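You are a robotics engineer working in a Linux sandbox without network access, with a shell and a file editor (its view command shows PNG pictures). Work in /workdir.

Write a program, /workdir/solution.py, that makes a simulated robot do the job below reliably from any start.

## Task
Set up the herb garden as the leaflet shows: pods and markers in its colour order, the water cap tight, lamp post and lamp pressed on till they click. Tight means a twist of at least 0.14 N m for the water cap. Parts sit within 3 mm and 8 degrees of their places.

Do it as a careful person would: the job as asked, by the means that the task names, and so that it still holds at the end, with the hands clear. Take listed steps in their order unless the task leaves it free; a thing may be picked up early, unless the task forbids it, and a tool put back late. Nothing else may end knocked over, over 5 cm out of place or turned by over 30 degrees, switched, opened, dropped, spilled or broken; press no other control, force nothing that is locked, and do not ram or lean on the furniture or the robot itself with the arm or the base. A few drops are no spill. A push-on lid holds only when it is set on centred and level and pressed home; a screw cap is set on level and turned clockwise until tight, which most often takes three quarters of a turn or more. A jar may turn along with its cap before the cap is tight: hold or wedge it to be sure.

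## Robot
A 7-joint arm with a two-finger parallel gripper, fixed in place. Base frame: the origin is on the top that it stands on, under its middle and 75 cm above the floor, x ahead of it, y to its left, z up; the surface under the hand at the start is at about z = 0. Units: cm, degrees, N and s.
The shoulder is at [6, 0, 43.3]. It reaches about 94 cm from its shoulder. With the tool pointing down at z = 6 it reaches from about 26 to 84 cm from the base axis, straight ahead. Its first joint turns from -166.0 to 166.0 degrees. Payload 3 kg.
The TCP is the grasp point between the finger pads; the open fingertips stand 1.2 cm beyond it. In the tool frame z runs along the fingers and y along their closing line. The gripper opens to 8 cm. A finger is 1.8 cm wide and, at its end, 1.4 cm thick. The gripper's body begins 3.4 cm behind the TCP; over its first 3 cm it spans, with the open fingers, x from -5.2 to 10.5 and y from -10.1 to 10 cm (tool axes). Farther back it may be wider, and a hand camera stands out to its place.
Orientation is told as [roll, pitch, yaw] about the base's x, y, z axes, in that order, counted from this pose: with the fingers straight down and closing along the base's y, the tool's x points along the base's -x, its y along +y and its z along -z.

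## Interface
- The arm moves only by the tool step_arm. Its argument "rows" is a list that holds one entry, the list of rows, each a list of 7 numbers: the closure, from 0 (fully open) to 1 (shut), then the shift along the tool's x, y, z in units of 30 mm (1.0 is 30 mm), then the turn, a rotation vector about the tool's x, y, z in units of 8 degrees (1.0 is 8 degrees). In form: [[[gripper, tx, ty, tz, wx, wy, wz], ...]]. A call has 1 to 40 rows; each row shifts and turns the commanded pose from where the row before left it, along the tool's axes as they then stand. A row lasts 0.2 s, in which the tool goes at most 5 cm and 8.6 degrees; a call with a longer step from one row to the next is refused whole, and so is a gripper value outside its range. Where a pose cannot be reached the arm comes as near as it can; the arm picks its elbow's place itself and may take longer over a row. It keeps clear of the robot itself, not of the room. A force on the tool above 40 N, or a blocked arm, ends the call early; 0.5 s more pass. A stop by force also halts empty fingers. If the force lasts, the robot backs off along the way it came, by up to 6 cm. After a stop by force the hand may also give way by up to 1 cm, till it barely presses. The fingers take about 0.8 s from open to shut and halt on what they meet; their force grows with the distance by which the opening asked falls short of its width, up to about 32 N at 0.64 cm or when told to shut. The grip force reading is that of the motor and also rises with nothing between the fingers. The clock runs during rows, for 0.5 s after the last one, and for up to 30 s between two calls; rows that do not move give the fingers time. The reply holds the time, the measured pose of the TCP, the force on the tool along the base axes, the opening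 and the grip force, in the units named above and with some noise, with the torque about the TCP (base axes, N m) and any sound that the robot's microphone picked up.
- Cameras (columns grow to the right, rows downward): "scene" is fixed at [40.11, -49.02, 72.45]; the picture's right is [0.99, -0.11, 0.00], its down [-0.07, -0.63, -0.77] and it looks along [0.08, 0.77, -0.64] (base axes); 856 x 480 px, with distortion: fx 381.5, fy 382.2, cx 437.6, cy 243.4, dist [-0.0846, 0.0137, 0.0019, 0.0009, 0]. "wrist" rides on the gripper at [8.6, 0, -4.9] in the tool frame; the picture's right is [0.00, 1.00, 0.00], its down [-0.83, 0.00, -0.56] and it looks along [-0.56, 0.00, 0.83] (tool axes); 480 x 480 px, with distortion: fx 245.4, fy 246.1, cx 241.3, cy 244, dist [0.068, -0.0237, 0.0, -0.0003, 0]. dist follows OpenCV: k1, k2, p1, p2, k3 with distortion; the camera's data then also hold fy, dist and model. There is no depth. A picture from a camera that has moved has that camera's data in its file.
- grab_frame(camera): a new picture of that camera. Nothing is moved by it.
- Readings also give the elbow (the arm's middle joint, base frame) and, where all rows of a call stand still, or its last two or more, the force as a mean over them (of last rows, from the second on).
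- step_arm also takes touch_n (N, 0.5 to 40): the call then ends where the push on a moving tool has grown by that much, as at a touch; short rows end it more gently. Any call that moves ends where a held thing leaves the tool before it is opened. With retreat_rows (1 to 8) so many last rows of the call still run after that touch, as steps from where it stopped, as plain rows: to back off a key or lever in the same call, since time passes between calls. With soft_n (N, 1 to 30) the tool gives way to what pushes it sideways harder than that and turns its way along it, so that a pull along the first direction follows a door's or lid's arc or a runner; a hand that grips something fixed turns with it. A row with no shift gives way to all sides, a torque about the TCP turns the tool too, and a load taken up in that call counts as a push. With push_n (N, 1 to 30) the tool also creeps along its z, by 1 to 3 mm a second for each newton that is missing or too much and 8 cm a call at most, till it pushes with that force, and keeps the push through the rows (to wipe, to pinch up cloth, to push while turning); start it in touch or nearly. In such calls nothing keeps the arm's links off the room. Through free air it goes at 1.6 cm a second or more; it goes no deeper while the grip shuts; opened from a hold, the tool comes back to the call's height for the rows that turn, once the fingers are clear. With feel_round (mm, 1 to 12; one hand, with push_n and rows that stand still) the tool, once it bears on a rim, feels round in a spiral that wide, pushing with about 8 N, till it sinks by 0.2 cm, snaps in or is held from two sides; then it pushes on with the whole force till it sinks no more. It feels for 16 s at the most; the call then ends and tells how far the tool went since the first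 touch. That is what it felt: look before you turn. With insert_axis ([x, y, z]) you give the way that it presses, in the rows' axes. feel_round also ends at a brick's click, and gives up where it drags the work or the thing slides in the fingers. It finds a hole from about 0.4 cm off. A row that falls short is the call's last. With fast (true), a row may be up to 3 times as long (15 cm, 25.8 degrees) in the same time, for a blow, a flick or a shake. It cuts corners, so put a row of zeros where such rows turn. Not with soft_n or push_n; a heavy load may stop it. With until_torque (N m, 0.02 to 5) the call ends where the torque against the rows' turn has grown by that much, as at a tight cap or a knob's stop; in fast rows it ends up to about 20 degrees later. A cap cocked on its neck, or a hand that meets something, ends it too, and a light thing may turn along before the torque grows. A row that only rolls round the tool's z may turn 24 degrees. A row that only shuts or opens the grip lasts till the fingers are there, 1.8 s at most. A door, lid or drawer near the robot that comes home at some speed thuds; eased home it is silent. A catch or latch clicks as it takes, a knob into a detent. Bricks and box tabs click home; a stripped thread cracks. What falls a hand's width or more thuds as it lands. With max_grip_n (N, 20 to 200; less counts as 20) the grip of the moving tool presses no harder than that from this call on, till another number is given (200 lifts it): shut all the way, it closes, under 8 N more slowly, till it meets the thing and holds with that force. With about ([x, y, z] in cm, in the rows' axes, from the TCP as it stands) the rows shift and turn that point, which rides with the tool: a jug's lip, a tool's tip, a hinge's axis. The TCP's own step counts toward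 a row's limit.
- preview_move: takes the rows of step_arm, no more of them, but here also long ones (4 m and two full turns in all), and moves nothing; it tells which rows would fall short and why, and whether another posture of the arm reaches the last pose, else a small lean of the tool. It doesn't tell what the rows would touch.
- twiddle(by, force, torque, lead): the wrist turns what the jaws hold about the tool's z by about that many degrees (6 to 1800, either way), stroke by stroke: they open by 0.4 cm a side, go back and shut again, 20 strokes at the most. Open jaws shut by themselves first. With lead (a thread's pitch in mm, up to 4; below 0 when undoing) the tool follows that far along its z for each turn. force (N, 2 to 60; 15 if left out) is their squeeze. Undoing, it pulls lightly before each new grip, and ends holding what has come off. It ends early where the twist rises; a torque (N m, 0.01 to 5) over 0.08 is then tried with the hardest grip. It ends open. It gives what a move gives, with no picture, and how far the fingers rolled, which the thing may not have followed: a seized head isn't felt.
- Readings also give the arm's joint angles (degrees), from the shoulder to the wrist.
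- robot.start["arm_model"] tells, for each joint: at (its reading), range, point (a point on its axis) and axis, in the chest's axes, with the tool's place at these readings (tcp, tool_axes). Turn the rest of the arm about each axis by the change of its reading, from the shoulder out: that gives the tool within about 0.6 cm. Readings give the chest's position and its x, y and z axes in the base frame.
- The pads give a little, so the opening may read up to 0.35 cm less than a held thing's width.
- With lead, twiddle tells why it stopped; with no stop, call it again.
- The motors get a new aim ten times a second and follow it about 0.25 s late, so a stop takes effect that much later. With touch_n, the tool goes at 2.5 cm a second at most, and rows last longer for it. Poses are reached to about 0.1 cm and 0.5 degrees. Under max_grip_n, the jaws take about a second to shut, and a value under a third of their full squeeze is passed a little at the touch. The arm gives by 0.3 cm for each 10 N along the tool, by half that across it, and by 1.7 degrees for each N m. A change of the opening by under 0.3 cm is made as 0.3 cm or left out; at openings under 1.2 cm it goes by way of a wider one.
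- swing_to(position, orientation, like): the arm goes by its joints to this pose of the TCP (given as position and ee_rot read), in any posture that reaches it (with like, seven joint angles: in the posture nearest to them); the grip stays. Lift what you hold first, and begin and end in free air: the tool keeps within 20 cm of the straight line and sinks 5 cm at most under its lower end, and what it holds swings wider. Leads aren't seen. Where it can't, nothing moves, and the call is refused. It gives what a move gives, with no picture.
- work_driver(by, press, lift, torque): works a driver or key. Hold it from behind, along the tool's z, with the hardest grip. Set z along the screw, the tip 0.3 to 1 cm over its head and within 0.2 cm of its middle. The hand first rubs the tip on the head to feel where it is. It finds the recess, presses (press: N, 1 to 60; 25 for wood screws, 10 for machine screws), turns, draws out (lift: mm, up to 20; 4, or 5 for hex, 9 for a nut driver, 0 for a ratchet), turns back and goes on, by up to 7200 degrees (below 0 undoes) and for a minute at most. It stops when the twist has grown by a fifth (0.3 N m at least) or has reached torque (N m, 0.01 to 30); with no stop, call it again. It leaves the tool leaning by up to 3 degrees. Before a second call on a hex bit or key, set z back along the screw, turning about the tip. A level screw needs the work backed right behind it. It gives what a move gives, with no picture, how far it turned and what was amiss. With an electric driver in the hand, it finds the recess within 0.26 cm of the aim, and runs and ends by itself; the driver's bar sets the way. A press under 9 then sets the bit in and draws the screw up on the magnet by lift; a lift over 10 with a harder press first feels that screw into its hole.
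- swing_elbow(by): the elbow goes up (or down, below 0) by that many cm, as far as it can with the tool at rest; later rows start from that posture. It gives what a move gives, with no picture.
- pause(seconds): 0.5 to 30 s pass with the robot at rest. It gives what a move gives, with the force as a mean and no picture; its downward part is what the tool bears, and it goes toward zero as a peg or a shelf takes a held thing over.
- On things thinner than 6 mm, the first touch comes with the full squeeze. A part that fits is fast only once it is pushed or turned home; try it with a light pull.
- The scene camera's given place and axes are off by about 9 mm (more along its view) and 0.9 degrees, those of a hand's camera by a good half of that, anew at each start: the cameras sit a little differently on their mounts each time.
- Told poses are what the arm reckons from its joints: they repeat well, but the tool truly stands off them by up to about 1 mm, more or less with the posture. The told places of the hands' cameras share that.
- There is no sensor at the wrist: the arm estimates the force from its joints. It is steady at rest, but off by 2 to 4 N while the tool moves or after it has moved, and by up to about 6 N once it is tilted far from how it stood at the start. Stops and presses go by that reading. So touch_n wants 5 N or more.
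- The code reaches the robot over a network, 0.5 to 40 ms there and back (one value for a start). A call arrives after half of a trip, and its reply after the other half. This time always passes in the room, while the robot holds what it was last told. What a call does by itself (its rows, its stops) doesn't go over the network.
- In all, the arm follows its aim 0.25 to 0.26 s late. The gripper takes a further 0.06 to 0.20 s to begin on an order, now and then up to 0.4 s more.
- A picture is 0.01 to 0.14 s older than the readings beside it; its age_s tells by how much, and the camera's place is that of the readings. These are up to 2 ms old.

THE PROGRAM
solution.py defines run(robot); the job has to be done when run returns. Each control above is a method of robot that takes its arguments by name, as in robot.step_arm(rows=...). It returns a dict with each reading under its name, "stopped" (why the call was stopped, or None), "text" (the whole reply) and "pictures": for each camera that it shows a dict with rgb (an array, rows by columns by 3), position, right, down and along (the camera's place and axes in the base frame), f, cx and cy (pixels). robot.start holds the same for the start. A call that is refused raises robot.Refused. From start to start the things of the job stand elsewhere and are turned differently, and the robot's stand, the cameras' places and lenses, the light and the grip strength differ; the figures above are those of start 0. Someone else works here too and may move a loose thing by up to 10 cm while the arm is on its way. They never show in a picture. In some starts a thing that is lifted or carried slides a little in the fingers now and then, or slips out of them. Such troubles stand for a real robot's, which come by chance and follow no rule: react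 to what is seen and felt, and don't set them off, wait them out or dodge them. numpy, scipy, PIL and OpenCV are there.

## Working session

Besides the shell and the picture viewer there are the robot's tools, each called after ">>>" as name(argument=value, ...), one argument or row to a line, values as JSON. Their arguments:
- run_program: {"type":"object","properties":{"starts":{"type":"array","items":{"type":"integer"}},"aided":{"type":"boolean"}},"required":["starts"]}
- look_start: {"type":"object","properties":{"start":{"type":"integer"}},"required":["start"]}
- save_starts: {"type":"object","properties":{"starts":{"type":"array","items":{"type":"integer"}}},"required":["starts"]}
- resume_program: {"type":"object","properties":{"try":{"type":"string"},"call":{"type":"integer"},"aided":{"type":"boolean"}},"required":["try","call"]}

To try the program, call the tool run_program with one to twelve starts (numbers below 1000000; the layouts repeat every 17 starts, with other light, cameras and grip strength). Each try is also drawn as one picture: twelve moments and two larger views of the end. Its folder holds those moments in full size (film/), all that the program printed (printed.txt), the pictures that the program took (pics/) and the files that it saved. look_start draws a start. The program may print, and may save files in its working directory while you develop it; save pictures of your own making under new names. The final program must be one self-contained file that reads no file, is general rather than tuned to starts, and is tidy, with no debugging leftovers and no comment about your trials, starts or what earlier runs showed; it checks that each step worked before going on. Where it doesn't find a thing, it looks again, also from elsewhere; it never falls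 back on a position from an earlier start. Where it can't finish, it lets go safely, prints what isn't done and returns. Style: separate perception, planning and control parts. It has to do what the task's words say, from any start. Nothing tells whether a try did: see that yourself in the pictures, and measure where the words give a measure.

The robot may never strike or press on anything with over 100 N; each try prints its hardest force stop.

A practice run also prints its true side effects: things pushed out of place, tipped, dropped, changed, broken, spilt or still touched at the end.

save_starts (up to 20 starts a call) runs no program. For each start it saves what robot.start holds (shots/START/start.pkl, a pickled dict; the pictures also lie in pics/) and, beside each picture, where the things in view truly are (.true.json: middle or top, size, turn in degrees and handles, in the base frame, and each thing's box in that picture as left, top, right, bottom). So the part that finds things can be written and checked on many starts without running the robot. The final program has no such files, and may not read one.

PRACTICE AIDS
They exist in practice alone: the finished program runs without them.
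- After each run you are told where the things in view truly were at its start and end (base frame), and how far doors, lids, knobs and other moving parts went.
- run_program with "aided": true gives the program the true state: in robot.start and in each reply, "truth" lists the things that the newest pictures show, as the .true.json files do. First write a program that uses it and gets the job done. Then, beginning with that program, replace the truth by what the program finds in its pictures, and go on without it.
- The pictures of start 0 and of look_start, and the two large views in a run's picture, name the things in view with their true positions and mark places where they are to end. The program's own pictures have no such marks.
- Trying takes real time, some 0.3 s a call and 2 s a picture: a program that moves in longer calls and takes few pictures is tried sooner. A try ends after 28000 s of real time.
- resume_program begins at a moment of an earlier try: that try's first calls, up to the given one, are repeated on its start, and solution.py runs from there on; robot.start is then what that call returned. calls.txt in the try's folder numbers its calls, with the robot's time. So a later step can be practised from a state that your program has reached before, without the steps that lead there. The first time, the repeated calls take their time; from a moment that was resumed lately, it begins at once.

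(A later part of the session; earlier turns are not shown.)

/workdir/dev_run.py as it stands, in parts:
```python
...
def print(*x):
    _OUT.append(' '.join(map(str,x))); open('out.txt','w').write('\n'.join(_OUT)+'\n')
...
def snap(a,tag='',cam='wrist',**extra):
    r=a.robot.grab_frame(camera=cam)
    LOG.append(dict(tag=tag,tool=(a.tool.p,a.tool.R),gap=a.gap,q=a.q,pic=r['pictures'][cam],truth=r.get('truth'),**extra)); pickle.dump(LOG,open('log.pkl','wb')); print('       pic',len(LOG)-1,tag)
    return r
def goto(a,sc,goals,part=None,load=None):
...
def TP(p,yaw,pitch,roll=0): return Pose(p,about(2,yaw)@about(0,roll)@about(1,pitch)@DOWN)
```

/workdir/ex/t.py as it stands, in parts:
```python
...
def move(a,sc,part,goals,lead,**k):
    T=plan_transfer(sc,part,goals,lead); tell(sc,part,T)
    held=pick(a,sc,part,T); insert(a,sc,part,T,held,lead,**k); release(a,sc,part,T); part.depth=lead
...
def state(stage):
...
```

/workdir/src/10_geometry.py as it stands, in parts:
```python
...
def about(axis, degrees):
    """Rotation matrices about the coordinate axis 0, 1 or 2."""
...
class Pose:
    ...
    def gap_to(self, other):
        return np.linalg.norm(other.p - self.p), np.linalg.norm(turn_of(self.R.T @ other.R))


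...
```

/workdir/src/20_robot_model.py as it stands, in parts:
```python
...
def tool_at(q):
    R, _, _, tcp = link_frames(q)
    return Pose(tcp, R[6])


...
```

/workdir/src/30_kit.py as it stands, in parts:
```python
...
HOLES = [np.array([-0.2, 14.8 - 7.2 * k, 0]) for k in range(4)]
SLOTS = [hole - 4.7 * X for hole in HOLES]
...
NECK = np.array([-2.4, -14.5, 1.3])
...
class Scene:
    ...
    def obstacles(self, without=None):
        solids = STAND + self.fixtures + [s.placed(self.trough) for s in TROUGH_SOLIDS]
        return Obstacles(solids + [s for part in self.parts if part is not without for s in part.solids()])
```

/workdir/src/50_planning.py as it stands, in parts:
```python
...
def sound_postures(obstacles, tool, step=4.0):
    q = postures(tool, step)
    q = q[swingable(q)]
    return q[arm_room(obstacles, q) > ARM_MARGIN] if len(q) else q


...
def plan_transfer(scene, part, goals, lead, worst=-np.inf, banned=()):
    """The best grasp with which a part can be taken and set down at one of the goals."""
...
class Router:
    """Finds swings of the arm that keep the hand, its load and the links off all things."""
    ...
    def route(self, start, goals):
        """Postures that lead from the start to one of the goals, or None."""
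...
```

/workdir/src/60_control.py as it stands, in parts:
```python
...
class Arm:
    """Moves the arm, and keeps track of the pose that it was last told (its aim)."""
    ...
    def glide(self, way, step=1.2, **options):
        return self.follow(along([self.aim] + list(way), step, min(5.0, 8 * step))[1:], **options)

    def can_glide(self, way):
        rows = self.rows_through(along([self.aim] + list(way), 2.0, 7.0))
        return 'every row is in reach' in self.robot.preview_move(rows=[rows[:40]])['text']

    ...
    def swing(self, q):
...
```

```bash
cd /workdir && cat src/50_planning.py src/60_control.py
```

```text
# ======================================================================================
# Planning
# ======================================================================================

HAND_MARGIN, FINGER_MARGIN, ARM_MARGIN, SWING_MARGIN = 0.3, 0.15, 1.0, 1.3
JOINT_WEIGHT = np.array([1.0, 1.0, 1.0, 1.0, 0.7, 0.7, 0.4])


@dataclass
class Grasp:
    pose: Pose                  # the tool in the part's frame
    width: float
    merit: float


@dataclass
class Access:
    """A way of the tool from free air down to a pose, and the postures in which the arm can go it."""
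    way: list
    postures: np.ndarray


@dataclass
class Transfer:
    grasp: Grasp
    opening: float
    pick: Access
    goal: Pose
    place: Access
    score: float


@functools.lru_cache(None)
def fingers(opening):
    return Cloud(finger_skin(opening), cell=1.3)


def opening_for(kind, width):
    return round(min(width + 2 * kind.spare, FULL_OPENING), 1)


def contact_points(solid, heading):
    """Where the two pads meet a solid when they close along its y turned by heading; and the width."""
    z = spaced(-solid.half[2], solid.half[2], 0.05 if heading % 90 else 0.1)
    outline = (np.array([[0, solid.half[0], 0]]) @ about(2, heading).T if solid.round else
               loft_skin([(-solid.half[0], solid.half[0], -solid.half[1], solid.half[1], 0)] * 2, 0.15))
    along = outline @ about(2, heading)[:, 1]
    side = np.array([p + h * Z for p in outline[along > along.max() - 1e-3] for h in z])
    return solid.pose(side), solid.pose(side * [-1, -1, 1]), 2 * along.max()


def grip_span(side, p, R):
    """The extent of the contact that lies well inside the pad, for each TCP place p."""
    local = (side - p[:, None]) @ R
    x, z = local[..., 0], local[..., 2]
    on_pad = (abs(x) < 0.78) & (abs(z - PAD_MIDDLE) < PAD_HALF - 0.08)
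    extent = [np.where(on_pad, v, -9).max(1) - np.where(on_pad, v, 9).min(1) for v in (x, z)]
    return np.where(on_pad.any(1), np.hypot(*extent), 0)


@functools.lru_cache(None)
def grasps_of(kind):
    """The ways to hold a kind of part. Round parts may be held from any side; one side is listed."""
    body = Obstacles(kind.solids)
    headings = [(0, 0)] if kind.round else itertools.product([a + b for a in kind.across for b in (0, 180)], kind.skews)
    found = []
    for (across, skew), solid in itertools.product(headings, [kind.solids[k] for k in kind.holds]):
        if skew and across % 180:
            continue
        left, right, width = contact_points(solid, across + skew)
        top = solid.pose.p[2] + solid.half[2]
        reach = 0 if kind.round else solid.half[0 if across % 180 == 0 else 1]
        step = 0.06 if skew else 0.2 if reach < 0.5 else 0.3
        sideways = [-0.4, 0, 0.4] if kind.round else spaced(-reach - 0.6, reach + 0.6, step)
        heights = top + np.r_[np.arange(0.8, -0.6, -max(step, 0.2)), np.arange(-0.8, -min(3.0, 2 * solid.half[2]), -0.6)]
        p = np.array([(u, 0, h) for u in sideways for h in heights]) @ about(2, across + skew).T
        for pitch in kind.pitches:
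            R = about(2, across + skew) @ about(1, pitch) @ DOWN
            span = np.minimum(grip_span(left, p, R), grip_span(right, p, R))
            off_middle = np.hypot(*(p + PAD_MIDDLE * R[:, 2])[:, :2].T)
            merit = (np.minimum(span, 1.3) - 4 * np.exp(-span / 0.35) - 0.5 * off_middle
                     - abs(pitch) / 50 - abs(skew) / 25)
            usable = np.flatnonzero((span > 0.25) & (span < (1.05 if skew else 9)))
            axes = np.broadcast_to(R, (len(usable), 3, 3))
            free = body.clearance(HAND, p[usable], axes, 1.0) > 0.6
            free &= body.clearance(fingers(round(width + 0.4, 1)), p[usable], axes, 0.3) > 0.1
            found += [Grasp(Pose(p[k], R), width, merit[k]) for k in usable[free]]
    return found


def ease_of(obstacles, p, R, opening):
    """A score for how freely the hand stands at each pose; minus infinity where it does not fit."""
    ease = np.full(len(p), -np.inf)
    body = body_room(p, R)
    k = np.flatnonzero(body > 0)
    tips = obstacles.clearance(fingers(opening), p[k], R[k], 1.0)
    k, tips = k[tips > FINGER_MARGIN], tips[tips > FINGER_MARGIN]
    hand = obstacles.clearance(HAND, p[k], R[k], 2.5)
    ease[k] = np.where(hand > HAND_MARGIN, -6 * np.exp(-hand / 0.7) - 6 * np.exp(-tips / 0.2)
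                       - 2 * np.exp(-body[k] / 0.3), -np.inf)
    return ease


def posture_cost(q):
    """Postures near joint limits, with a lying upper arm or a twisted elbow cost more."""
    return (60 * np.exp(-joint_room(q) / 8) + 0.5 * np.maximum(abs(q[:, 2]) - 45, 0)
            + 1.5 * np.maximum(-q[:, 1] - 25, 0) + 25 * np.exp(-(q[:, 1] / 4) ** 2))


def arm_room(obstacles, q):
    """The clearance of the arm's links from the room and from the hand's camera."""
    centres, radii = arm_balls(q)
    R, elbow, _, tcp = link_frames(q)
    camera = tcp + R[6] @ (CAMERA.p - Z)
    own = (np.linalg.norm(centres - camera[:, None], axis=2) - radii - 2.0).min(1)
    return np.minimum.reduce([(obstacles.distance(centres) - radii).min(1), own, obstacles.distance(elbow) - 8])


def swingable(q):
    return (joint_room(q) > 3) & (q[..., 1] > -60) & (abs(q[..., 2]) < 125) & (q[..., 3] < 165)


def sound_postures(obstacles, tool, step=4.0):
    q = postures(tool, step)
    q = q[swingable(q)]
    return q[arm_room(obstacles, q) > ARM_MARGIN] if len(q) else q


def along(way, step, turn_step):
    """The poses along a way, with no longer steps than given."""
    poses = [way[0]]
    for a, b in zip(way, way[1:]):
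        shift, angle = a.gap_to(b)
        count = int(np.ceil(max(shift / step, angle / turn_step, 1e-6)))
        poses += [a.toward(b, (k + 1) / count) for k in range(count)]
    return poses


def followers(obstacles, way):
    """The postures at a way's first pose from which the arm can follow it with little self-motion."""
    poses = along(way, 2.0, 8.0)
    first = q = sound_postures(obstacles, poses[0], 3.0)
    for pose in poses[1:]:
        every = postures(pose, 1.0)
        if not len(q) or not len(every):
            return first[:0]
        change = np.linalg.norm(every - q[:, None], axis=2)
        q = every[change.argmin(1)]
        keep = (change.min(1) < 22) & (joint_room(q) > 2.5) & (arm_room(obstacles, q) > ARM_MARGIN)
        first, q = first[keep], q[keep]
    return first


def find_access(obstacles, tool, opening, kind, part_pose, depth):
    """A way between a pose at a part and free air, for the open hand and for the hand with the part."""
    held = tool.inv() * part_pose
    drawn = tool.moved((depth + 0.6) * Z)
    outward = unit((tool.p - SHOULDER) * [1, 1, 0])
    at = stacked([tool])
    hand_limit = min(0.8 * obstacles.clearance(HAND, *at, 1.0)[0], 0.7)
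    finger_limit = min(0.8 * obstacles.clearance(fingers(opening), *at, 1.0)[0], 0.4)
    rise = max(7.0 - depth, 2.0)
    legs = [Z, unit(Z + 0.5 * outward), unit(Z - tool.R[:, 2]), unit(Z + outward), unit(Z + 0.6 * Y), unit(Z - 0.6 * Y)]
    for length, leg in itertools.product((rise, rise + 4, rise / 2), legs):
        way = [drawn.moved(length * leg), drawn, tool]
        poses = along(way, 0.5, 3.0)
        p, R = stacked(poses)
        carried = stacked([t * held for t in along(way[:2], 0.5, 3.0)])
        hand, tips = obstacles.clearance(HAND, p, R, 2.0), obstacles.clearance(fingers(opening), p, R, 2.0)
        load = obstacles.clearance(kind.cloud, *carried, 2.0)
        if (body_room(p, R).min() > 0 and hand.min() > hand_limit and tips.min() > finger_limit
                and load.min() > 0.25 and min(hand[0], tips[0], load[0]) > SWING_MARGIN):
            q = followers(obstacles, way)
            if len(q):
                return Access(way, q)
    return None


class Site:
    """The poses of the tool at a part, for each grasp and each side, with their scores."""

    def __init__(self, obstacles, kind, part_poses, depth, grasps, bias):
        self.obstacles, self.kind, self.depth, self.grasps = obstacles, kind, depth, grasps
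        self.part_poses, self.bias = part_poses, bias
        self.scores = np.zeros((len(grasps), len(part_poses)))
        self.rated = np.zeros(len(grasps), bool)
        self.accesses = {}

    def best(self):
        return self.scores.max(1)

    def rate(self, indices):
        indices = indices[~self.rated[indices]]
        self.rated[indices] = True
        openings = np.array([opening_for(self.kind, self.grasps[k].width) for k in indices])
        sp, sR = stacked(self.part_poses)
        for opening in set(openings):
            ks = indices[openings == opening]
            gp, gR = stacked([self.grasps[k].pose for k in ks])
            p, R = np.einsum('sij,gj->gsi', sR, gp) + sp, sR[None] @ gR[:, None]
            p, R = p.reshape(-1, 3), R.reshape(-1, 3, 3)
            self.scores[ks] = (ease_of(self.obstacles, p, R, opening) - self.bias(p, R)).reshape(len(ks), -1)

    def access(self, k):
        """The access for a grasp from its best side; if there is none, that side and its like are marked down."""
        side = self.scores[k].argmax()
        if (k, side) not in self.accesses:
            grasp, part_pose = self.grasps[k], self.part_poses[side]
            self.accesses[k, side] = find_access(self.obstacles, part_pose * grasp.pose,
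                                                 opening_for(self.kind, grasp.width), self.kind, part_pose, self.depth)
        if self.accesses[k, side] is None:
            alike = [j for j, g in enumerate(self.grasps) if np.array_equal(g.pose.R, self.grasps[k].pose.R)]
            self.scores[alike, side] -= 1.0
            self.scores[k, side] = -np.inf
        return self.accesses[k, side], self.part_poses[side]


def awkwardness(p, R):
    """The arm is most at ease with the camera toward its base."""
    inward = unit((SHOULDER - p) * [1, 1, 0])
    return 0.3 * (1 - (R[:, :, 0] * inward).sum(1))


def sides_of(kind, pose):
    if not kind.round:
        return [pose]
    if pose.R[2, 2] > 0.7 or pose.R[2, 2] < -0.7:
        return [pose * Pose(R=about(2, a)) for a in range(0, 360, 10)]
    level = unit(np.cross(Z, pose.R[:, 2]))
    pose = Pose(pose.p, np.c_[np.cross(level, pose.R[:, 2]), level, pose.R[:, 2]])
    return [pose * Pose(R=about(2, a + b)) for a in (0, 180) for b in (0, -10, 10)]


def plan_transfer(scene, part, goals, lead, worst=-np.inf, banned=()):
    """The best grasp with which a part can be taken and set down at one of the goals."""
    kind, obstacles = part.kind, scene.obstacles(without=part)
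    grasps = grasps_of(kind)
    merits = np.array([g.merit for g in grasps])

    def shunned(p, R):
        near = [(np.linalg.norm(p - t.p, axis=1) < 2) & ((R * t.R).sum((1, 2)) > 2.95) for t in banned]
        return awkwardness(p, R) + 3 * np.sum(near, axis=0)

    pick = Site(obstacles, kind, sides_of(kind, part.pose), part.depth, grasps, shunned)
    place = Site(obstacles, kind, [s for goal in goals for s in sides_of(kind, goal)], lead, grasps, shunned)
    failures = 0
    while failures < 60:
        totals = merits + pick.best() + place.best()
        order = np.argsort(-totals)
        k = order[0]
        if totals[k] <= worst:
            break
        unrated = next((site for site in (pick, place) if not site.rated[k]), None)
        if unrated:
            hopeful = order[(totals[order] > worst) & (pick.rated[order] == (unrated is place)) & ~unrated.rated[order]]
            unrated.rate(hopeful[:max(4, 300 // len(unrated.part_poses))])
            continue
        way_in, side = pick.access(k)
        way_out, goal = place.access(k) if way_in else (None, None)
        if way_out:
            spin = part.pose.inv() * side
            grasp = Grasp(spin * grasps[k].pose, grasps[k].width, grasps[k].merit)
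            return Transfer(grasp, opening_for(kind, grasp.width), way_in, goal * spin.inv(), way_out, totals[k])
        failures += 1
    return None


def gentle_stops(a, b):
    """The ends of the pieces into which a swing is cut so that a load hardly sways in any."""
    share = np.linspace(0, 1, 9)[:, None]
    for count in range(1, 6):
        stops = np.linspace(a, b, count + 1)
        ups = [link_frames(s + share * (t - s))[0][6][:, 2] for s, t in zip(stops, stops[1:])]
        if all((up * unit(up[0] + share * (up[-1] - up[0]))).sum(1).min() > np.cos(np.radians(6.5)) for up in ups):
            break
    return list(stops[1:])


class Router:
    """Finds swings of the arm that keep the hand, its load and the links off all things."""

    def __init__(self, obstacles, opening, load=None):
        self.obstacles = obstacles
        self.clouds = [HAND, fingers(opening)] + ([load] if load else [])
        self.loaded = load is not None
        self.random = np.random.default_rng(0)
        self.refused = []

    def room(self, q):
        R, _, _, p = link_frames(q)
        room = np.minimum(arm_room(self.obstacles, q), body_room(p, R[6]) + SWING_MARGIN)
        for cloud in self.clouds:
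            if room.min() > 0:
                room = np.minimum(room, self.obstacles.clearance(cloud, p, R[6], 3.5))
        return room

    def is_free(self, a, b):
        """Whether the swing from a to b is short and keeps more clearance the farther it is from its ends."""
        travel = abs(b - a) @ [0.9, 0.9, 0.7, 0.7, 0.4, 0.4, 0.25]
        share = np.linspace(0, 1, int(travel / 2.0) + 3)
        q = a + share[:, None] * (b - a)
        p = link_frames(q)[3]
        if (np.linalg.norm(p - p[0] - share[:, None] * (p[-1] - p[0]), axis=1).max() > 14
                or p[:, 2].min() < min(p[0, 2], p[-1, 2]) - 3):
            return False
        if len(q) > 12 and self.room(q[3:-3:6]).min() < 0.3:
            return False
        room = self.room(q)
        needed = np.minimum.reduce([np.full(len(q), SWING_MARGIN), room[0] - 0.2 + 0.1 * share * travel,
                                    room[-1] - 0.2 + 0.1 * (1 - share) * travel])
        return bool((room >= needed).all() and room.min() > 0)

    def via(self, a, b):
        """A random posture in free air, more or less between two others."""
        share = self.random.uniform(-0.1, 1.1)
        middle = a + np.clip(share, 0, 1) * (b - a)
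        tool = tool_at(middle)
        if self.random.random() < 0.3:
            q = middle + self.random.normal(0, 15, 7)
        else:
            shift = self.random.normal(0, 3, 3) + self.random.uniform(0, 14) * Z
            shift += self.random.uniform(0, 1) * max(34 - off_axis(tool.p), 0) * unit((tool.p - SHOULDER) * [1, 1, 0])
            upright = turn(self.random.uniform(0, 0.8) * turn_of(turn_onto(tool.R[:, 2], -Z)))
            options = postures(tool.moved(shift).turned(upright), 6.0)
            if not len(options):
                return None
            q = options[(abs(options - middle) @ JOINT_WEIGHT + posture_cost(options)).argmin()]
        sound = swingable(q) and all(abs(q - other).max() >= 8 for other in self.refused)
        return q if sound and self.room(q[None])[0] > 2 * SWING_MARGIN else None

    def route(self, start, goals):
        """Postures that lead from the start to one of the goals, or None."""
        for q in self.refused:
            goals = goals[abs(goals - q).max(1) >= 8]
        if not len(goals):
            return None
        goals = goals[np.argsort(abs(goals - start) @ JOINT_WEIGHT * 0.3 + posture_cost(goals))]
        distinct = [goals[0]]
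        for q in goals:
            if len(distinct) < 3 and abs(q - np.array(distinct)).max(1).min() > 35:
                distinct.append(q)
        for goal in distinct:
            if self.is_free(start, goal):
                return self.stops([start, goal])
            trees = [[start]], [[goal]]
            for _ in range(70):
                q = self.via(start, goal)
                if q is None:
                    continue
                links = []
                for tree in trees:
                    near = sorted(tree, key=lambda path: abs(path[-1] - q) @ JOINT_WEIGHT + 40 * len(path))[:2]
                    links.append(next((path for path in near if self.is_free(path[-1], q)), None))
                    if links[-1]:
                        tree.append(links[-1] + [q])
                if all(links):
                    return self.stops(links[0] + [q] + links[1][::-1])
        return None

    def stops(self, path):
        for k in range(len(path) - 2, 0, -1):
            if len(path) > 3 and self.is_free(path[k - 1], path[k + 1]):
                path = path[:k] + path[k + 1:]
        return [q for a, b in zip(path, path[1:]) for q in (gentle_stops(a, b) if self.loaded else [b])]


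# ======================================================================================
# Control
# ======================================================================================

class Trouble(Exception):
    """A step did not go as planned."""


def reading_pose(reply):
    return Pose(reply['position'], Rotation.from_euler('xyz', reply['ee_rot'], degrees=True).as_matrix() @ DOWN)


class Arm:
    """Moves the arm, and keeps track of the pose that it was last told (its aim)."""

    def __init__(self, robot):
        self.robot = robot
        self.note(robot.start)
        self.aim = self.tool
        self.closure = 1 - self.gap / FULL_OPENING

    def note(self, reply):
        self.reply = reply
        self.tool = reading_pose(reply)
        self.q = np.array(reply['joint angles'], float)
        self.gap = float(reply['finger_gap'])
        self.force = np.array(reply['contact_force'], float)

    def rows_through(self, poses):
        rows = []
        for a, b in zip(poses, poses[1:]):
            step = a.inv() * b
            rows.append([float(v) for v in (np.clip(self.closure, 0, 1), *(step.p / 3), *(turn_of(step.R) / 8))])
        return rows

    def still(self, count):
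        return self.rows_through([self.aim] * (count + 1))

    def run(self, rows, **options):
        self.note(self.robot.step_arm(rows=[rows], **options))

    def follow(self, poses, **options):
        """Goes through the poses, one a row. False if it was stopped or fell short."""
        poses = [self.aim] + list(poses)
        for k in range(0, len(poses) - 1, 40):
            stretch = poses[k:k + 41]
            self.run(self.rows_through(stretch), **options)
            shift, angle = self.tool.gap_to(stretch[-1])
            if self.reply['stopped'] or shift > 0.6 or angle > 2.5:
                self.aim = self.tool
                return False
            self.aim = stretch[-1]
        return True

    def glide(self, way, step=1.2, **options):
        return self.follow(along([self.aim] + list(way), step, min(5.0, 8 * step))[1:], **options)

    def can_glide(self, way):
        rows = self.rows_through(along([self.aim] + list(way), 2.0, 7.0))
        return 'every row is in reach' in self.robot.preview_move(rows=[rows[:40]])['text']

    def settle(self, target, point=(0, 0, 0), tolerance=0.04):
        """Trims the aim till the point (tool frame) stands where it would with the tool at the target."""
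        for _ in range(4):
            error = target(point) - self.tool(point)
            if np.linalg.norm(error[:2]) < tolerance and abs(error[2]) < 2 * tolerance:
                break
            self.follow([self.aim.moved(0.7 * error)] * 2)

    def swing(self, q):
        target = tool_at(q)
        angles = Rotation.from_matrix(target.R @ DOWN).as_euler('xyz', degrees=True)
        self.note(self.robot.swing_to(position=target.p.tolist(), orientation=angles.tolist(), like=q.tolist()))
        shift, angle = self.tool.gap_to(target)
        arrived = not self.reply['stopped'] and shift < 0.6 and angle < 2.5
        self.aim = target if arrived else self.tool
        return arrived

    def open_to(self, opening):
        self.closure = 1 - opening / FULL_OPENING
        if abs(self.gap - opening) > 0.1:
            self.run(self.still(2))

    def shut(self):
        self.closure = 1.0
        self.run(self.still(3))
```

```bash
cd /workdir && cat dev_world.py dev_run.py ex/t.py build.sh lib.py show.sh lm.py olib.py fit0.py
```

```text
def known_scene(things,dy=0):
    """Development only: the scene from known places."""
    sc=Scene(Pose((36.2,15.7+dy,8.8)))
    n=unit([-26.5,0,19.3]); lean=about(1,np.degrees(np.arctan2(19.3,26.5)))
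    sc.fixtures=[box(-30,70,-60,100,-5,0),box(13,65,-22.3+dy,53.7+dy,0,1.2),box(16.5,19.5,-13.3+dy,6.7+dy,1.2,2.9),box(15.7,19.3,17.4+dy,22+dy,1.2,3.6),
      box(20.8,24.2,-19.5+dy,-16.1+dy,1.2,3.6),box(65,90,-80,100,0,150),box(-0.5,4,-21.3,21.3,0,33).placed(Pose((45,15.7+dy,1.2),lean))]
    for i,c in enumerate(('yellow','green','purple','red')): sc.parts.append(Part(MARKER,Pose((18,-10.8+5*i+dy,1.4)),c,1.5))
    sc.parts+=[Part(GAUGE,Pose((22.5,-17.8+dy,1.2)),depth=2.4),Part(CAP,Pose((17.5,11.2+dy,1.2))),Part(POST,Pose((17.5,19.7+dy,1.2)),depth=2.4),Part(LAMP,Pose((24.5,8.7+dy,1.2)))]
    for k,x,y,z in things: sc.parts.append(Part(k,Pose((x,y,z))))
    return sc
START2=[(POT,13.9,36,1.2),(POT,31,41,1.2),(POT,26.2,49.6,1.2),(POT,41.1,47.1,1.2),(POD,22.4,42.9,1.2),(POD,21.7,26.7,1.2),(POD,13.7,46,1.2),(POD,23.9,34.9,1.2),
 (DOME,28,-11.1,1.2),(DOME,28.6,-18.4,1.2),(DOME,39.5,-9.6,1.2),(DOME,46.9,-18.1,1.2)]
def describe(t):
    R=t.R; z=R[:,2]; y=R[:,1]
    yaw=np.degrees(np.arctan2(-y[0],y[1])); L=about(2,-yaw)@R
    return 'p=%s yaw %.0f pitch %.0f roll %.0f'%(t.p.round(2),yaw,np.degrees(np.arctan2(-L[0,2],-L[2,2])),np.degrees(np.arcsin(y[2])))
def rooms(sc,part,t,opening):
    O=sc.obstacles(part); a=stacked([t])
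    return 'hand %.2f tips %.2f body %.2f'%(O.clearance(HAND,*a,3)[0],O.clearance(fingers(opening),*a,3)[0],body_room(*a)[0])
def tell(sc,part,T):
    if T is None: print(part,'NO PLAN'); return
    print(part,'score %.2f merit %.2f width %.2f'%(T.score,T.grasp.merit,T.grasp.width))
    for n,a in(('pick',T.pick),('place',T.place)):
        q=a.postures[posture_cost(a.postures).argmin()]
        print('   ',n,describe(a.way[-1]),rooms(sc,part,a.way[-1],T.opening),'leg',(a.way[0].p-a.way[1].p).round(1),len(a.postures),q.round())
import pickle,time
np.set_printoptions(suppress=True,linewidth=180,precision=2)
LOG=[]
import builtins
_OUT=[]
def print(*x):
    _OUT.append(' '.join(map(str,x))); open('out.txt','w').write('\n'.join(_OUT)+'\n')
def st(a,tag=''):
    r=a.reply; print('%6.1f'%r['time_s'],tag,describe(a.tool),'err',(a.tool.p-a.aim.p).round(2),'F',r['contact_force'],'M',r['moment'],'gap',r['finger_gap'],r['gripper_force'],[l.replace("the force on the tool changed by as much as was asked; the commanded pose now lies on the row's line, as far along as the tool got",'TOUCH') for l in r['text'].split('\n') if l.split(':')[0] not in KEYS and not l.startswith('joints allow')] or '')
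KEYS=('time_s','position','ee_rot','contact_force','moment','finger_gap','gripper_force','joint angles','elbow','chest position','chest axes')
def snap(a,tag='',cam='wrist',**extra):
    r=a.robot.grab_frame(camera=cam)
    LOG.append(dict(tag=tag,tool=(a.tool.p,a.tool.R),gap=a.gap,q=a.q,pic=r['pictures'][cam],truth=r.get('truth'),**extra)); pickle.dump(LOG,open('log.pkl','wb')); print('       pic',len(LOG)-1,tag)
    return r
def goto(a,sc,goals,part=None,load=None):
    O=sc.obstacles(part)
    if isinstance(goals,Pose): goals=sound_postures(O,goals)
    R=Router(O,round(a.gap,1),load); n=0
    for _ in range(5):
        path=R.route(a.q,goals)
        assert path is not None,'no route'
        try:
            for q in path:
                ok=a.swing(q); n+=1
                if not ok or abs(a.q-q).max()>12: print('   swing off',ok,q.round(),a.q,a.reply['stopped'])
            break
        except a.robot.Refused as e: print('   refused',a.q,q.round()); R.refused.append(q)
    else: raise Exception('refused')
    print('%6.1f'%a.reply['time_s'],'swung',n,a.q)
def TP(p,yaw,pitch,roll=0): return Pose(p,about(2,yaw)@about(0,roll)@about(1,pitch)@DOWN)
def load_of(kind,held): return Cloud(held(kind.cloud.points.reshape(-1,3)))
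def pick(a,sc,part,T):
    a.open_to(T.opening); w=T.pick.way
    goto(a,sc,T.pick.postures); snap(a,'hover %s'%part)
    if not a.can_glide(w[1:]): print('CANNOT',a.robot.preview_move(rows=[a.rows_through(along([a.aim]+w[1:],2,7))])['text'])
    pre=w[2].moved(max(2.0,part.depth+.6)*Z)
    if not a.glide([pre],0.6,touch_n=8): st(a,'BLOCKED')
    a.settle(pre)
    if not a.glide([a.aim.moved(w[2].p-pre.p)],0.2,touch_n=6): st(a,'BLOCKED2')
    a.shut(); st(a,'shut')
    held=a.tool.inv()*part.pose
    if not a.glide([w[1]],0.25) or not a.glide([w[0]],0.8): st(a,'BLOCKED3')
    snap(a,'held %s'%part,held=(held.p,held.R))
    return held
def insert(a,sc,part,T,held,lead,over=0.5):
    w=T.place.way; G=T.goal*held.inv()
    goto(a,sc,T.place.postures,part,load_of(part.kind,held)); snap(a,'over %s'%part,held=(held.p,held.R))
    if not a.can_glide(w[1:]): print('CANNOT2')
    E=G.moved((lead+0.5)*Z)
    if not a.glide([E],0.8): st(a,'BLOCKED4')
    a.settle(E,held.p); snap(a,'entry %s'%part,held=(held.p,held.R))
    A=a.aim; ds=[0]
    while ds[-1]<lead+.5+over: ds.append(ds[-1]+(0.12 if ds[-1]<2.2 or ds[-1]>lead-0.4 else 0.25))
    a.follow([A.moved(-d*Z) for d in ds[1:]],touch_n=6); left=a.tool(held.p)[2]-T.goal.p[2]; st(a,'insert left %.2f'%left)
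    if left>lead-0.35 and lead>0.6:
        a.run(a.still(3),push_n=8,feel_round=4,insert_axis=(a.aim.R.T@-Z).tolist()); a.aim=a.tool; left=a.tool(held.p)[2]-T.goal.p[2]; st(a,'feel left %.2f'%left)
    return left
def release(a,sc,part,T):
    a.open_to(T.opening); w=T.place.way
    if not a.glide([a.aim.moved(2*Z)],0.5) or not a.glide(w[1::-1] if w[1].p[2]>a.aim.p[2] else w[:1],1.0): st(a,'BLOCKED5')
    part.pose=T.goal; r=snap(a,'after %s'%part)
    for t in r.get('truth') or []:
        if np.linalg.norm(np.array(t['centre'][:2])-T.goal.p[:2])<2: print('      truth',t['name'],t['centre'],t['yaw'],t['tilt'],t['foot_top_z'],'goal',T.goal.p)
def move(a,sc,part,goals,lead,**k):
    T=plan_transfer(sc,part,goals,lead); tell(sc,part,T)
    held=pick(a,sc,part,T); insert(a,sc,part,T,held,lead,**k); release(a,sc,part,T); part.depth=lead
def survey(a,sc):
    for p,yaw,pitch in (((38,15,30),0,30),((38,15,26),70,25),((38,15,26),-70,25),((36,24,22),0,10),((38,4,22),0,10),((30,38,24),45,30),((36,-12,24),-30,30)):
        goto(a,sc,TP(p,yaw,pitch)); snap(a,'survey')

def state(stage):
    sc=known_scene(START2,-0.05); P=sc.parts
    for p in P[:4]: p.pose=p.pose.moved(0.1*Y)
    for i,h in enumerate(HOLES):
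        P[8+i].pose=sc.trough*Pose(h-4.4*Z); P[12+i].pose=sc.trough*Pose(h-4.0*Z)
        if stage>4: P[16+i].pose=sc.trough*Pose(h+.2*Z)
        if stage>5: P[i].pose=sc.trough*Pose(SLOTS[[2,0,3,1][i]]-1.7*Z)
    return sc
#!/bin/bash
# build.sh [dev script]: solution.py from src (plus the development helpers)
cd /workdir
if [ -z "$1" ]; then cat src/[0-9]*.py > solution.py; else cat src/[0-9]*.py dev_world.py dev_run.py "$@" > solution.py; fi
python3 -m py_compile solution.py && wc -l solution.py
import glob,time,sys,pickle
for _f in sorted(glob.glob('/workdir/src/[0-9]*.py')): exec(compile(open(_f).read(),_f,'exec'))
exec(open('/workdir/dev_world.py').read())
np.set_printoptions(suppress=True,linewidth=180,precision=2)
#!/bin/bash
grep -v -E "pic |swung|truth (net|seed)" runs/$1*/out.txt | sed -e 's/ roll.* F / F /' -e 's/M \[[^]]*\]//' -e "s/'mean force[^']*'//" -e 's/; the commanded pose is now the measured one//' -e 's/ leg .*//' | cut -c1-${2:-170}
"""lm.py run ids... : montage of logged pictures"""
import sys,pickle,glob,cv2,numpy as np,argparse
from mont import mont
a=argparse.ArgumentParser(); a.add_argument('run'); a.add_argument('ids',nargs='*',type=int); a.add_argument('-c',type=int,default=4); a.add_argument('-s',type=float,default=0.8); a.add_argument('-g',type=float,default=0.8); a.add_argument('-w',default='0,0,480,480')
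a=a.parse_args(); d=sorted(glob.glob('runs/*'))[-1] if a.run=='-' else glob.glob(f'runs/{int(a.run):03d}_*')[0]
L=pickle.load(open(d+'/log.pkl','rb')); x,y,w,h=map(int,a.w.split(',')); ims=[]
for i in a.ids or range(len(L)):
    im=L[i]['pic']['rgb'][...,::-1]
    im=im[y:y+h,x:x+w] if im.shape[1]==480 else cv2.resize(im,(w,w*480//856))
    im=cv2.resize((255*(im/255.)**a.g).astype(np.uint8),None,fx=a.s,fy=a.s,interpolation=cv2.INTER_CUBIC if a.s>1 else cv2.INTER_AREA)
    cv2.putText(im,f"{i} {L[i]['tag']}",(3,13),0,0.45,(0,255,255),1); ims.append(im)
mont(ims,'tmp/m.png',a.c)
import numpy as np, cv2, pickle, json, glob
from scipy.spatial.transform import Rotation as Rot
from scipy.optimize import least_squares
R0=np.diag([-1.,1,-1])
def rot_of(e): return Rot.from_euler('xyz',e,degrees=True).as_matrix()@R0
class Cam:
    def __init__(s,pic,d=None):
        s.rgb=pic.get('rgb'); s.pic=pic
        R=np.array([pic['right'],pic['down'],pic['along']],float).T
        u,_,vt=np.linalg.svd(R); s.R0=u@vt; s.p0=np.array(pic['position'],float)
        s.K=np.array([[pic['f'],0,pic['cx']],[0,pic['fy'],pic['cy']],[0,0,1.]]); s.D=np.array(pic['dist'],float)
        s.set(np.zeros(6) if d is None else d)
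    def set(s,d):
        s.R=s.R0@Rot.from_rotvec(d[3:6]).as_matrix(); s.p=s.p0+s.R0@d[:3]
    def proj(s,P):
        c=(np.atleast_2d(P)-s.p)@s.R; x=c[:,0]/c[:,2]; y=c[:,1]/c[:,2]; r=x*x+y*y
        k1,k2,p1,p2,k3=s.D; f=1+k1*r+k2*r*r+k3*r**3
        return np.c_[s.K[0,0]*(x*f+2*p1*x*y+p2*(r+2*x*x))+s.K[0,2], s.K[1,1]*(y*f+p1*(r+2*y*y)+2*p2*x*y)+s.K[1,2]]
    def ray(s,uv):
        n=cv2.undistortPoints(np.array(uv,float).reshape(-1,1,2),s.K,s.D).reshape(-1,2)
        return np.c_[n,np.ones(len(n))]@s.R.T
    def onz(s,uv,z):
        r=s.ray(uv); return s.p+r*((z-s.p[2])/r[:,2])[:,None]
    def plane(s,o,ex,ey,nx,ny):
        g=np.mgrid[0:ny,0:nx]; P=np.array(o)+g[1].reshape(-1,1)*np.array(ex)+g[0].reshape(-1,1)*np.array(ey)
        uv=s.proj(P).reshape(ny,nx,2).astype(np.float32)
        return cv2.remap(s.rgb,uv[...,0],uv[...,1],cv2.INTER_CUBIC)
def load_pic(f):
    p=json.load(open(f[:-4]+'.json')); p['rgb']=cv2.imread(f)[...,::-1].copy(); return p
def grid_img(cam,c,ex,ey,w,h,ppc=40,gamma=0.8,lab=(0,0)):
    """picture warped on the plane through c; ex right, ey down; 1 cm ticks"""
    ex=np.array(ex,float); ey=np.array(ey,float)
    im=cam.plane(np.array(c)-ex*w/2-ey*h/2,ex/ppc,ey/ppc,int(w*ppc),int(h*ppc))
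    im=(255*(im/255.)**gamma).astype(np.uint8)[...,::-1].copy()
    ov=im.copy()
    a=np.dot(c,ex); b=np.dot(c,ey)
    for i in range(int(np.ceil(a-w/2)),int(a+w/2)+1):
        u=int(round((i-a+w/2)*ppc)); cv2.line(ov,(u,0),(u,im.shape[0]),(255,255,0),1); cv2.putText(im,str(int(i*np.sign(ex.sum()))),(u+1,10),0,0.35,(0,255,255),1)
    for i in range(int(np.ceil(b-h/2)),int(b+h/2)+1):
        u=int(round((i-b+h/2)*ppc)); cv2.line(ov,(0,u),(im.shape[1],u),(255,255,0),1); cv2.putText(im,str(int(i*np.sign(ey.sum()))),(1,u-1),0,0.35,(0,255,255),1)
    return cv2.addWeighted(im,0.8,ov,0.2,0)
from olib import *
import sys
def circle(c,r,n):
    a=np.arange(n)*2*np.pi/n; d=np.c_[np.cos(a),np.sin(a),0*a]; return np.array(c)+r*d,d
def rect(c,hx,hy,n):
    P=[];D=[]
    for s in(-1,1):
        for t in np.linspace(-1,1,n)*0.7: P.append([c[0]+s*hx,c[1]+t*hy,c[2]]); D.append([s,0,0])
        for t in np.linspace(-1,1,3)*0.4: P.append([c[0]+t*hx,c[1]+s*hy,c[2]]); D.append([0,s,0])
    return np.array(P),np.array(D,float)
names='y0 pitch r sx shx shy px py phx phy gx gy gr nx ny nz nr'.split()
m0=np.array([15,7.333,2.05,-4.75,0.28,0.75,4.85,4,0.65,1.15,4.2,-14.8,0.65,-2.2,-14.8,1.2,1.0])
def model(m):
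    m=dict(zip(names,m)); parts=[]
    for i in range(4):
        y=15-i*m['pitch']; parts+= [circle([0,y,0],m['r'],40),rect([m['sx'],y,0],m['shx'],m['shy'],6)]
    parts+=[rect([m['px'],m['py'],0],m['phx'],m['phy'],8),circle([m['gx'],m['gy'],0],m['gr'],20),circle([m['nx'],m['ny'],m['nz']],m['nr'],24)]
    return np.vstack([p[0] for p in parts]),np.vstack([p[1] for p in parts])
def world(x):
    P,D=model(x[10:]); R=Rot.from_rotvec([0,0,x[9]]).as_matrix(); return P@R.T+x[6:9],D@R.T
def measure(c,P,D,w):
    uv=c.proj(P); T=np.cross([0,0,1.],D); t=c.proj(P+0.01*T)-uv; n=np.c_[t[:,1],-t[:,0]]; n/=np.linalg.norm(n,axis=1)[:,None]
    n*=np.sign(((c.proj(P+0.01*D)-uv)*n).sum(1))[:,None]
    s=np.arange(-w-1,w+1.01,0.25); q=(uv[:,None]+n[:,None]*s[None,:,None]).astype(np.float32)
    pr=cv2.remap(c.gray,q[...,0],q[...,1],cv2.INTER_CUBIC)
    g=(pr[:,4:]-pr[:,:-4]); s=s[2:-2]
    g=cv2.GaussianBlur(g,(5,1),1.0)
    k=g[:,1:-1].argmax(1)+1; i=np.arange(len(k)); a,b,cc=g[i,k-1],g[i,k],g[i,k+1]
    off=s[k]+0.25*np.clip(0.5*(a-cc)/np.minimum(a-2*b+cc,-1e-6),-1,1)
    ok=(b>8)&(b>=a)&(b>=cc)&(uv>4).all(1)&(uv<475).all(1)&(pr[:,-1]>60)
    return ok,uv+n*off[:,None],n
def fit(cams,x,free,ws=(10,8,5,3,2,1.5,1.5)):
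    for c in cams: c.gray=cv2.cvtColor(c.rgb,cv2.COLOR_RGB2GRAY).astype(np.float32)
    for it,w in enumerate(ws):
        fr=np.arange(10) if w>3 else free
        P,D=world(x); M=[]
        for c in cams: c.set(x[:6]); M.append(measure(c,P,D,w))
        def res(z):
            y=x.copy(); y[fr]=z; P,D=world(y); out=[]
            for c,(ok,q,n) in zip(cams,M):
                c.set(y[:6]); out.append(((c.proj(P[ok])-q[ok])*n[ok]).sum(1))
            return np.concatenate(out+[y[:3]/0.5*0.3,y[3:6]/0.01*0.3])
        r=least_squares(res,x[fr],loss='cauchy',f_scale=max(0.3,w/5),x_scale='jac'); x[fr]=r.x
    print('n',len(r.fun),'mad',np.median(abs(r.fun)).round(3))
    print('he',x[:3].round(3),np.degrees(x[3:6]).round(2),'pose',x[6:9].round(3),np.degrees(x[9]).round(2)); print({a:round(float(b),3) for a,b in zip(names,x[10:])})
    # per view shift
    for c,(ok,q,n) in zip(cams,M):
        P,D=world(x); c.set(x[:6])
        rr=least_squares(lambda d:((c.proj(P[ok]+[d[0],d[1],d[2]])-q[ok])*n[ok]).sum(1),np.zeros(3),loss='cauchy',f_scale=0.3)
        print('  view',ok.sum(),rr.x.round(3),np.median(abs(rr.fun)).round(3))
    return x
if __name__=='__main__':
    L=pickle.load(open('runs/003_start2/log.pkl','rb'))
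    cams=[Cam(L[i]['pic']) for i in (11,12,13,14,15,16,18)]
    x=np.r_[np.zeros(6),36.2,15.7,8.9,0,m0]
    fit(cams,x,np.r_[0:10,11:len(x)],(14,12,10,8,5,3,2,1.5,1.5))
    cams=[Cam(load_pic(f'runs/002_start0/pics/{i:03d}_wrist.png')) for i in (2,5,7,10,12,14,22,25,27,29,31,34,36)]
    x=np.r_[np.zeros(6),36.2,15.7,8.9,0,m0]
    x=fit(cams,x,np.r_[0:10,11:len(x)],(14,12,10,8,5,3,2,1.5,1.5)); np.save('tmp/he0.npy',x[:6])
```

View /workdir/start0/pics/000_scene.png

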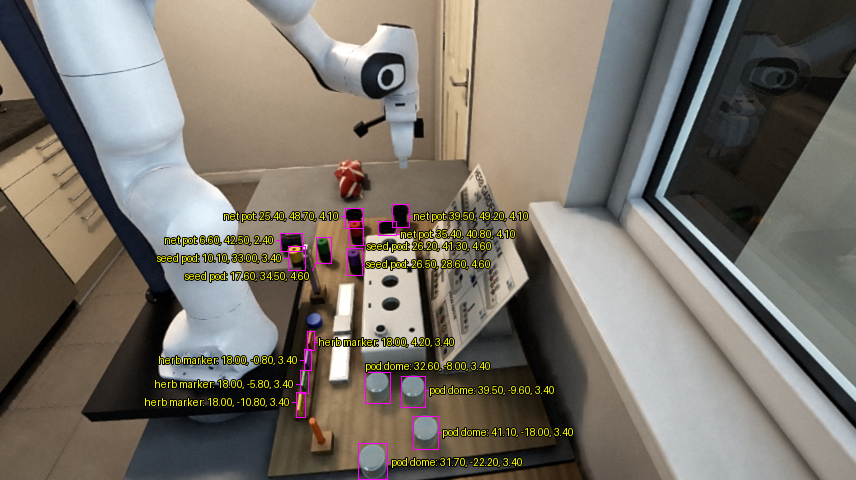

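```bash
cd /workdir && cat ex/a.py; ls runs; ./show.sh 012 200 | tail -20; ./show.sh 013 200 | tail -40; tail -5 runs/012*/calls.txt; python3 lm.py 10 0 1 2 3 4 5 6 7 -c 4 -s 0.8
```

```text
def run(robot):
    a=Arm(robot); a.closure=1.; O=Obstacles([box(-30,60,-60,100,-5,12.5),box(16,19,18,21,0,19),box(50,90,-8,40,0,30),box(63,90,-80,100,0,150)]+STAND)
    out=[]
    def sw(q):
        q0=a.q; t0=a.reply['time_s']
        try:
            ok=a.swing(q); out.append((q0,q,a.q,a.reply['time_s']-t0,ok,a.reply['text']))
        except robot.Refused as e: out.append((q0,q,None,0,False,str(e)))
        pickle.dump(out,open('sw.pkl','wb'))
    b=np.array([-19,6,20,158,82,6,-108.]); q0=a.q
    for s in (1,.8,.6,.4,.2):
        sw(q0+s*(b-q0))
        if out[-1][2] is not None: break
    a.glide([a.aim.moved([3,0,9])])
    rng=np.random.default_rng(2); R=Router(O,4.2,Cloud(cylinder(2.2,0,4.3).skin(.5)))
    while len(out)<130:
        q=a.q+rng.normal(0,1,7)*[25,10,25,7,45,12,55]*rng.uniform(.4,1.5)
        t=tool_at(q)
        if not swingable(q) or t.R[2,2]>-0.75 or t.p[2]>32 or R.room(q[None])[0]<3 or not R.is_free(a.q,q): continue
        sw(q)
002_start0
003_start2
004_start2
005_start2
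006_start2
007_start2
008_start2
009_start2
010_start2
011_start2
012_start2
013_start2
 317.5 top 8.83 p=[37.49  3.56 10.03] yaw -0 pitch -0 F [0.9, -0.6, 2.1]  gap 0.46 0.0 ['stopped in row 12: TOUCH']
 325.4 top 8.85 p=[40.51 29.02 10.05] yaw 90 pitch 0 F [0.6, -0.9, 1.6]  gap 0.46 0.0 ['stopped in row 10: TOUCH']
dome score 0.59 merit 1.20 width 4.40
    pick p=[ 28.  -11.1   5.4] yaw 20 pitch -0 roll 0 hand 2.49 tips 0.75 body 7.83
    place p=[36.   30.45 13.2 ] yaw 50 pitch -0 roll 0 hand 3.00 tips 1.31 body 22.18
   swing off True [ -10.   13.    7.  158.  157.   -7. -187.] [ -11.3   12.4   12.3  159.4  145.5   -7.  -172. ] None
 345.4 shut p=[ 28.   -11.11   5.46] yaw 20 pitch 0 F [-0.6, -0.2, 2.0]  gap 4.24 29.5 []
   refused [ -35.    18.8   22.3  156.3  130.4   -9.4 -164.6] [ -19.    6.   20.  158.   82.    6. -108.]
   refused [ -35.    18.8   22.3  156.3  130.4   -9.4 -164.6] [ -26.    9.   23.  155.   92.    6. -121.]
   refused [ -35.    18.8   22.3  156.3  130.4   -9.4 -164.6] [-17.   7.  28. 158.  71.   8. -93.]
   refused [ -35.    18.8   22.3  156.3  130.4   -9.4 -164.6] [ -27.    9.   29.  154.   92.    7. -119.]
   refused [ -35.    18.8   22.3  156.3  130.4   -9.4 -164.6] [ -39.    7.   29.  159.   75.    4. -108.]
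217 343.4 s step_arm
218 345.4 s step_arm
219 346.6 s step_arm
220 348.9 s step_arm
221 349.0 s grab_framegrep: runs/013*/out.txt: No such file or directory
```

View /workdir/tmp/m.png

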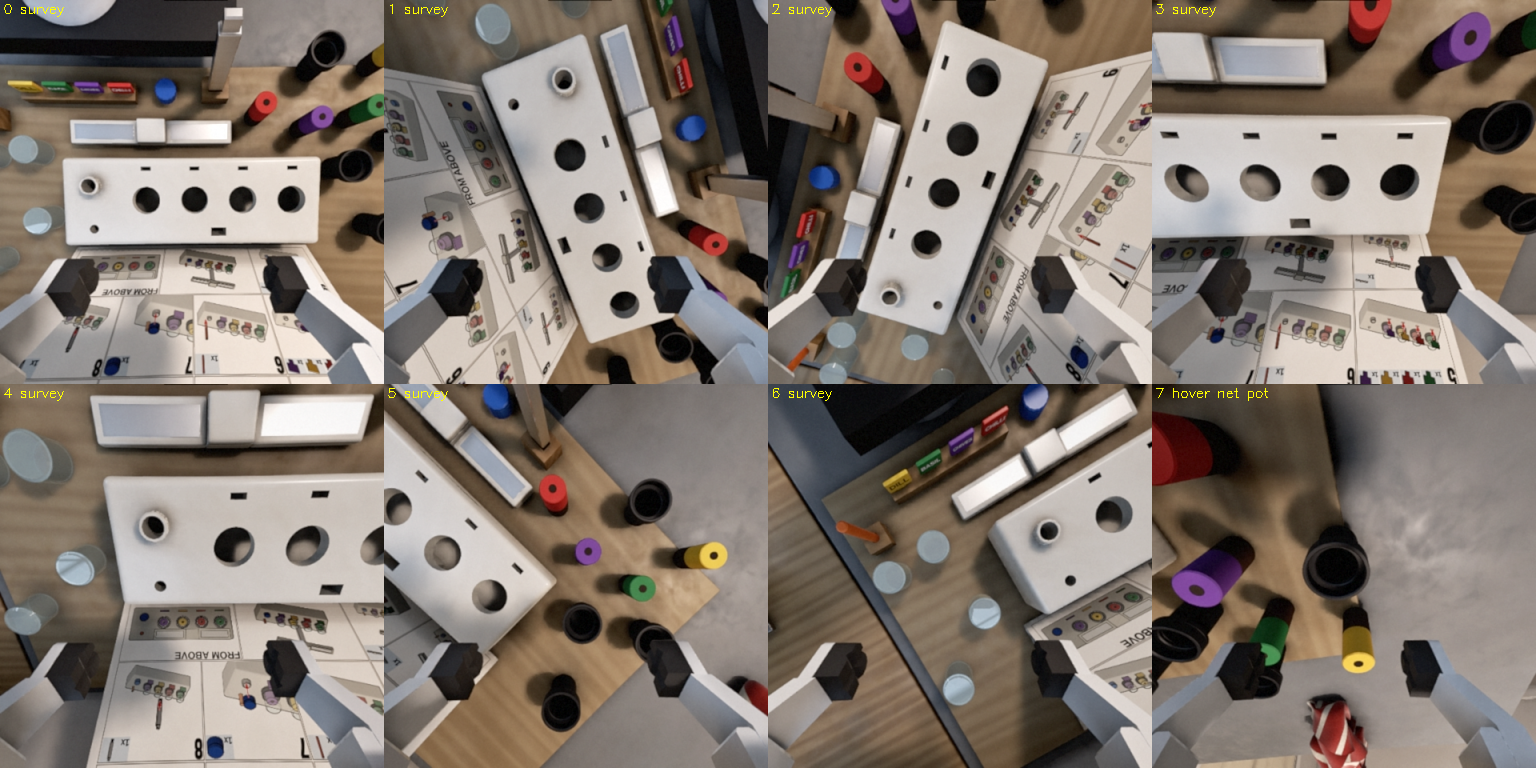

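```bash
cd /workdir && python3 - <<'E'
import re
s=open('src/60_control.py').read()
s=s.replace('''    def open_to(self, opening):''','''    def trace(self, q):
        """Takes the tool along the way of a swing by rows; the arm then picks its posture itself."""
        travel = abs(q - self.q) @ [1.0, 1.0, 1.0, 1.0, 0.5, 0.5, 0.5]
        way = [tool_at(s) for s in np.linspace(self.q, q, int(travel / 6) + 2)[1:]]
        return self.can_glide(way) and self.glide(way, 2.5)

    def open_to(self, opening):''')
open('src/60_control.py','w').write(s)
s=open('dev_run.py').read()
a=s.index('def goto'); b=s.index('def TP')
s=s[:a]+'''def goto(a,sc,goals,part=None,load=None):
    O=sc.obstacles(part)
    if isinstance(goals,Pose): goals=sound_postures(O,goals)
    R=Router(O,round(a.gap,1),load); n=0
    for _ in range(6):
        path=R.route(a.q,goals)
        assert path is not None,'no route'
        for q in path:
            n+=1
            try: ok=a.swing(q)
            except a.robot.Refused as e:
                q0=a.q; ok=a.trace(q); print('   refused',q0,q.round(),'trace',ok,a.q)
                if not ok: R.refused.append(q)
            if not ok or abs(a.q-q).max()>20: print('   swing off',ok,q.round(),a.q,a.reply['stopped']); break
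        if a.tool.gap_to(tool_at(goals[0]))[0]<0.6 and a.tool.gap_to(tool_at(goals[0]))[1]<2.5 and abs(goals-a.q).max(1).min()<16: break
    else: raise Exception('refused')
    print('%6.1f'%a.reply['time_s'],'swung',n,a.q)
'''+s[b:]
open('dev_run.py','w').write(s)
E
cat > ex/a.py <<'E'
def run(robot):
    a=Arm(robot); sc=state(4); P=sc.parts
    for i in range(4):
        move(a,sc,P[16+i],[sc.trough*Pose(HOLES[i]+0.2*Z)],1.2,over=0.6)
    goto(a,sc,TP((38,15,30),0,30)); snap(a,'view')
    for i in range(4):
        m=P[i]; slot=[sc.trough*Pose(SLOTS[[2,0,3,1][i]]-1.7*Z)]
        T=plan_transfer(sc,m,slot,1.7,worst=-9)
        if T is None:
            move(a,sc,m,[sc.trough*Pose(NECK-1.7*Z,about(2,y)) for y in range(0,360,30)],1.7)
        move(a,sc,m,slot,1.7)
    goto(a,sc,TP((38,15,30),0,30)); snap(a,'view')
E
./build.sh ex/t.py ex/a.py; cat tmp/p1.py | head -40
```

```text
966 solution.py
exec(open('lib.py').read())
for k in (POT,POD,DOME,MARKER,GAUGE,CAP,POST,LAMP):
    t=time.time(); print(k.name,len(grasps_of(k)),round(time.time()-t,1))
for dy in (0,5):
    sc=known_scene([],dy)
    for h in HOLES:
        sc.parts+=[Part(POT,sc.trough*Pose(h-4.4*Z)),Part(DOME,sc.trough*Pose(h+.4*Z))]
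    for i,part in enumerate(sc.parts[:4]):
        goal=sc.trough*Pose(SLOTS[[2,0,3,1][i]]-1.7*Z)
        t=time.time(); T=plan_transfer(sc,part,[goal],1.7); tell(sc,part,T); print('    t',round(time.time()-t,1))
        t=time.time(); T=plan_transfer(sc,part,[sc.trough*Pose(NECK-1.7*Z,about(2,a)) for a in range(0,360,30)],1.7); tell(sc,part,T); print('    t neck',round(time.time()-t,1))
        part.pose=goal
    for part,goal,st in ((sc.parts[4],GAUGE_HOLE-7.2*Z,None),(sc.parts[5],NECK-.5*Z,None),(sc.parts[6],SOCKET-1.9*Z,None),(sc.parts[7],SOCKET+13*Z,None)):
        t=time.time(); g=sc.trough*Pose(goal); T=plan_transfer(sc,part,[g],part.kind.lead); tell(sc,part,T); print('    t',round(time.time()-t,1)); part.pose=g
```

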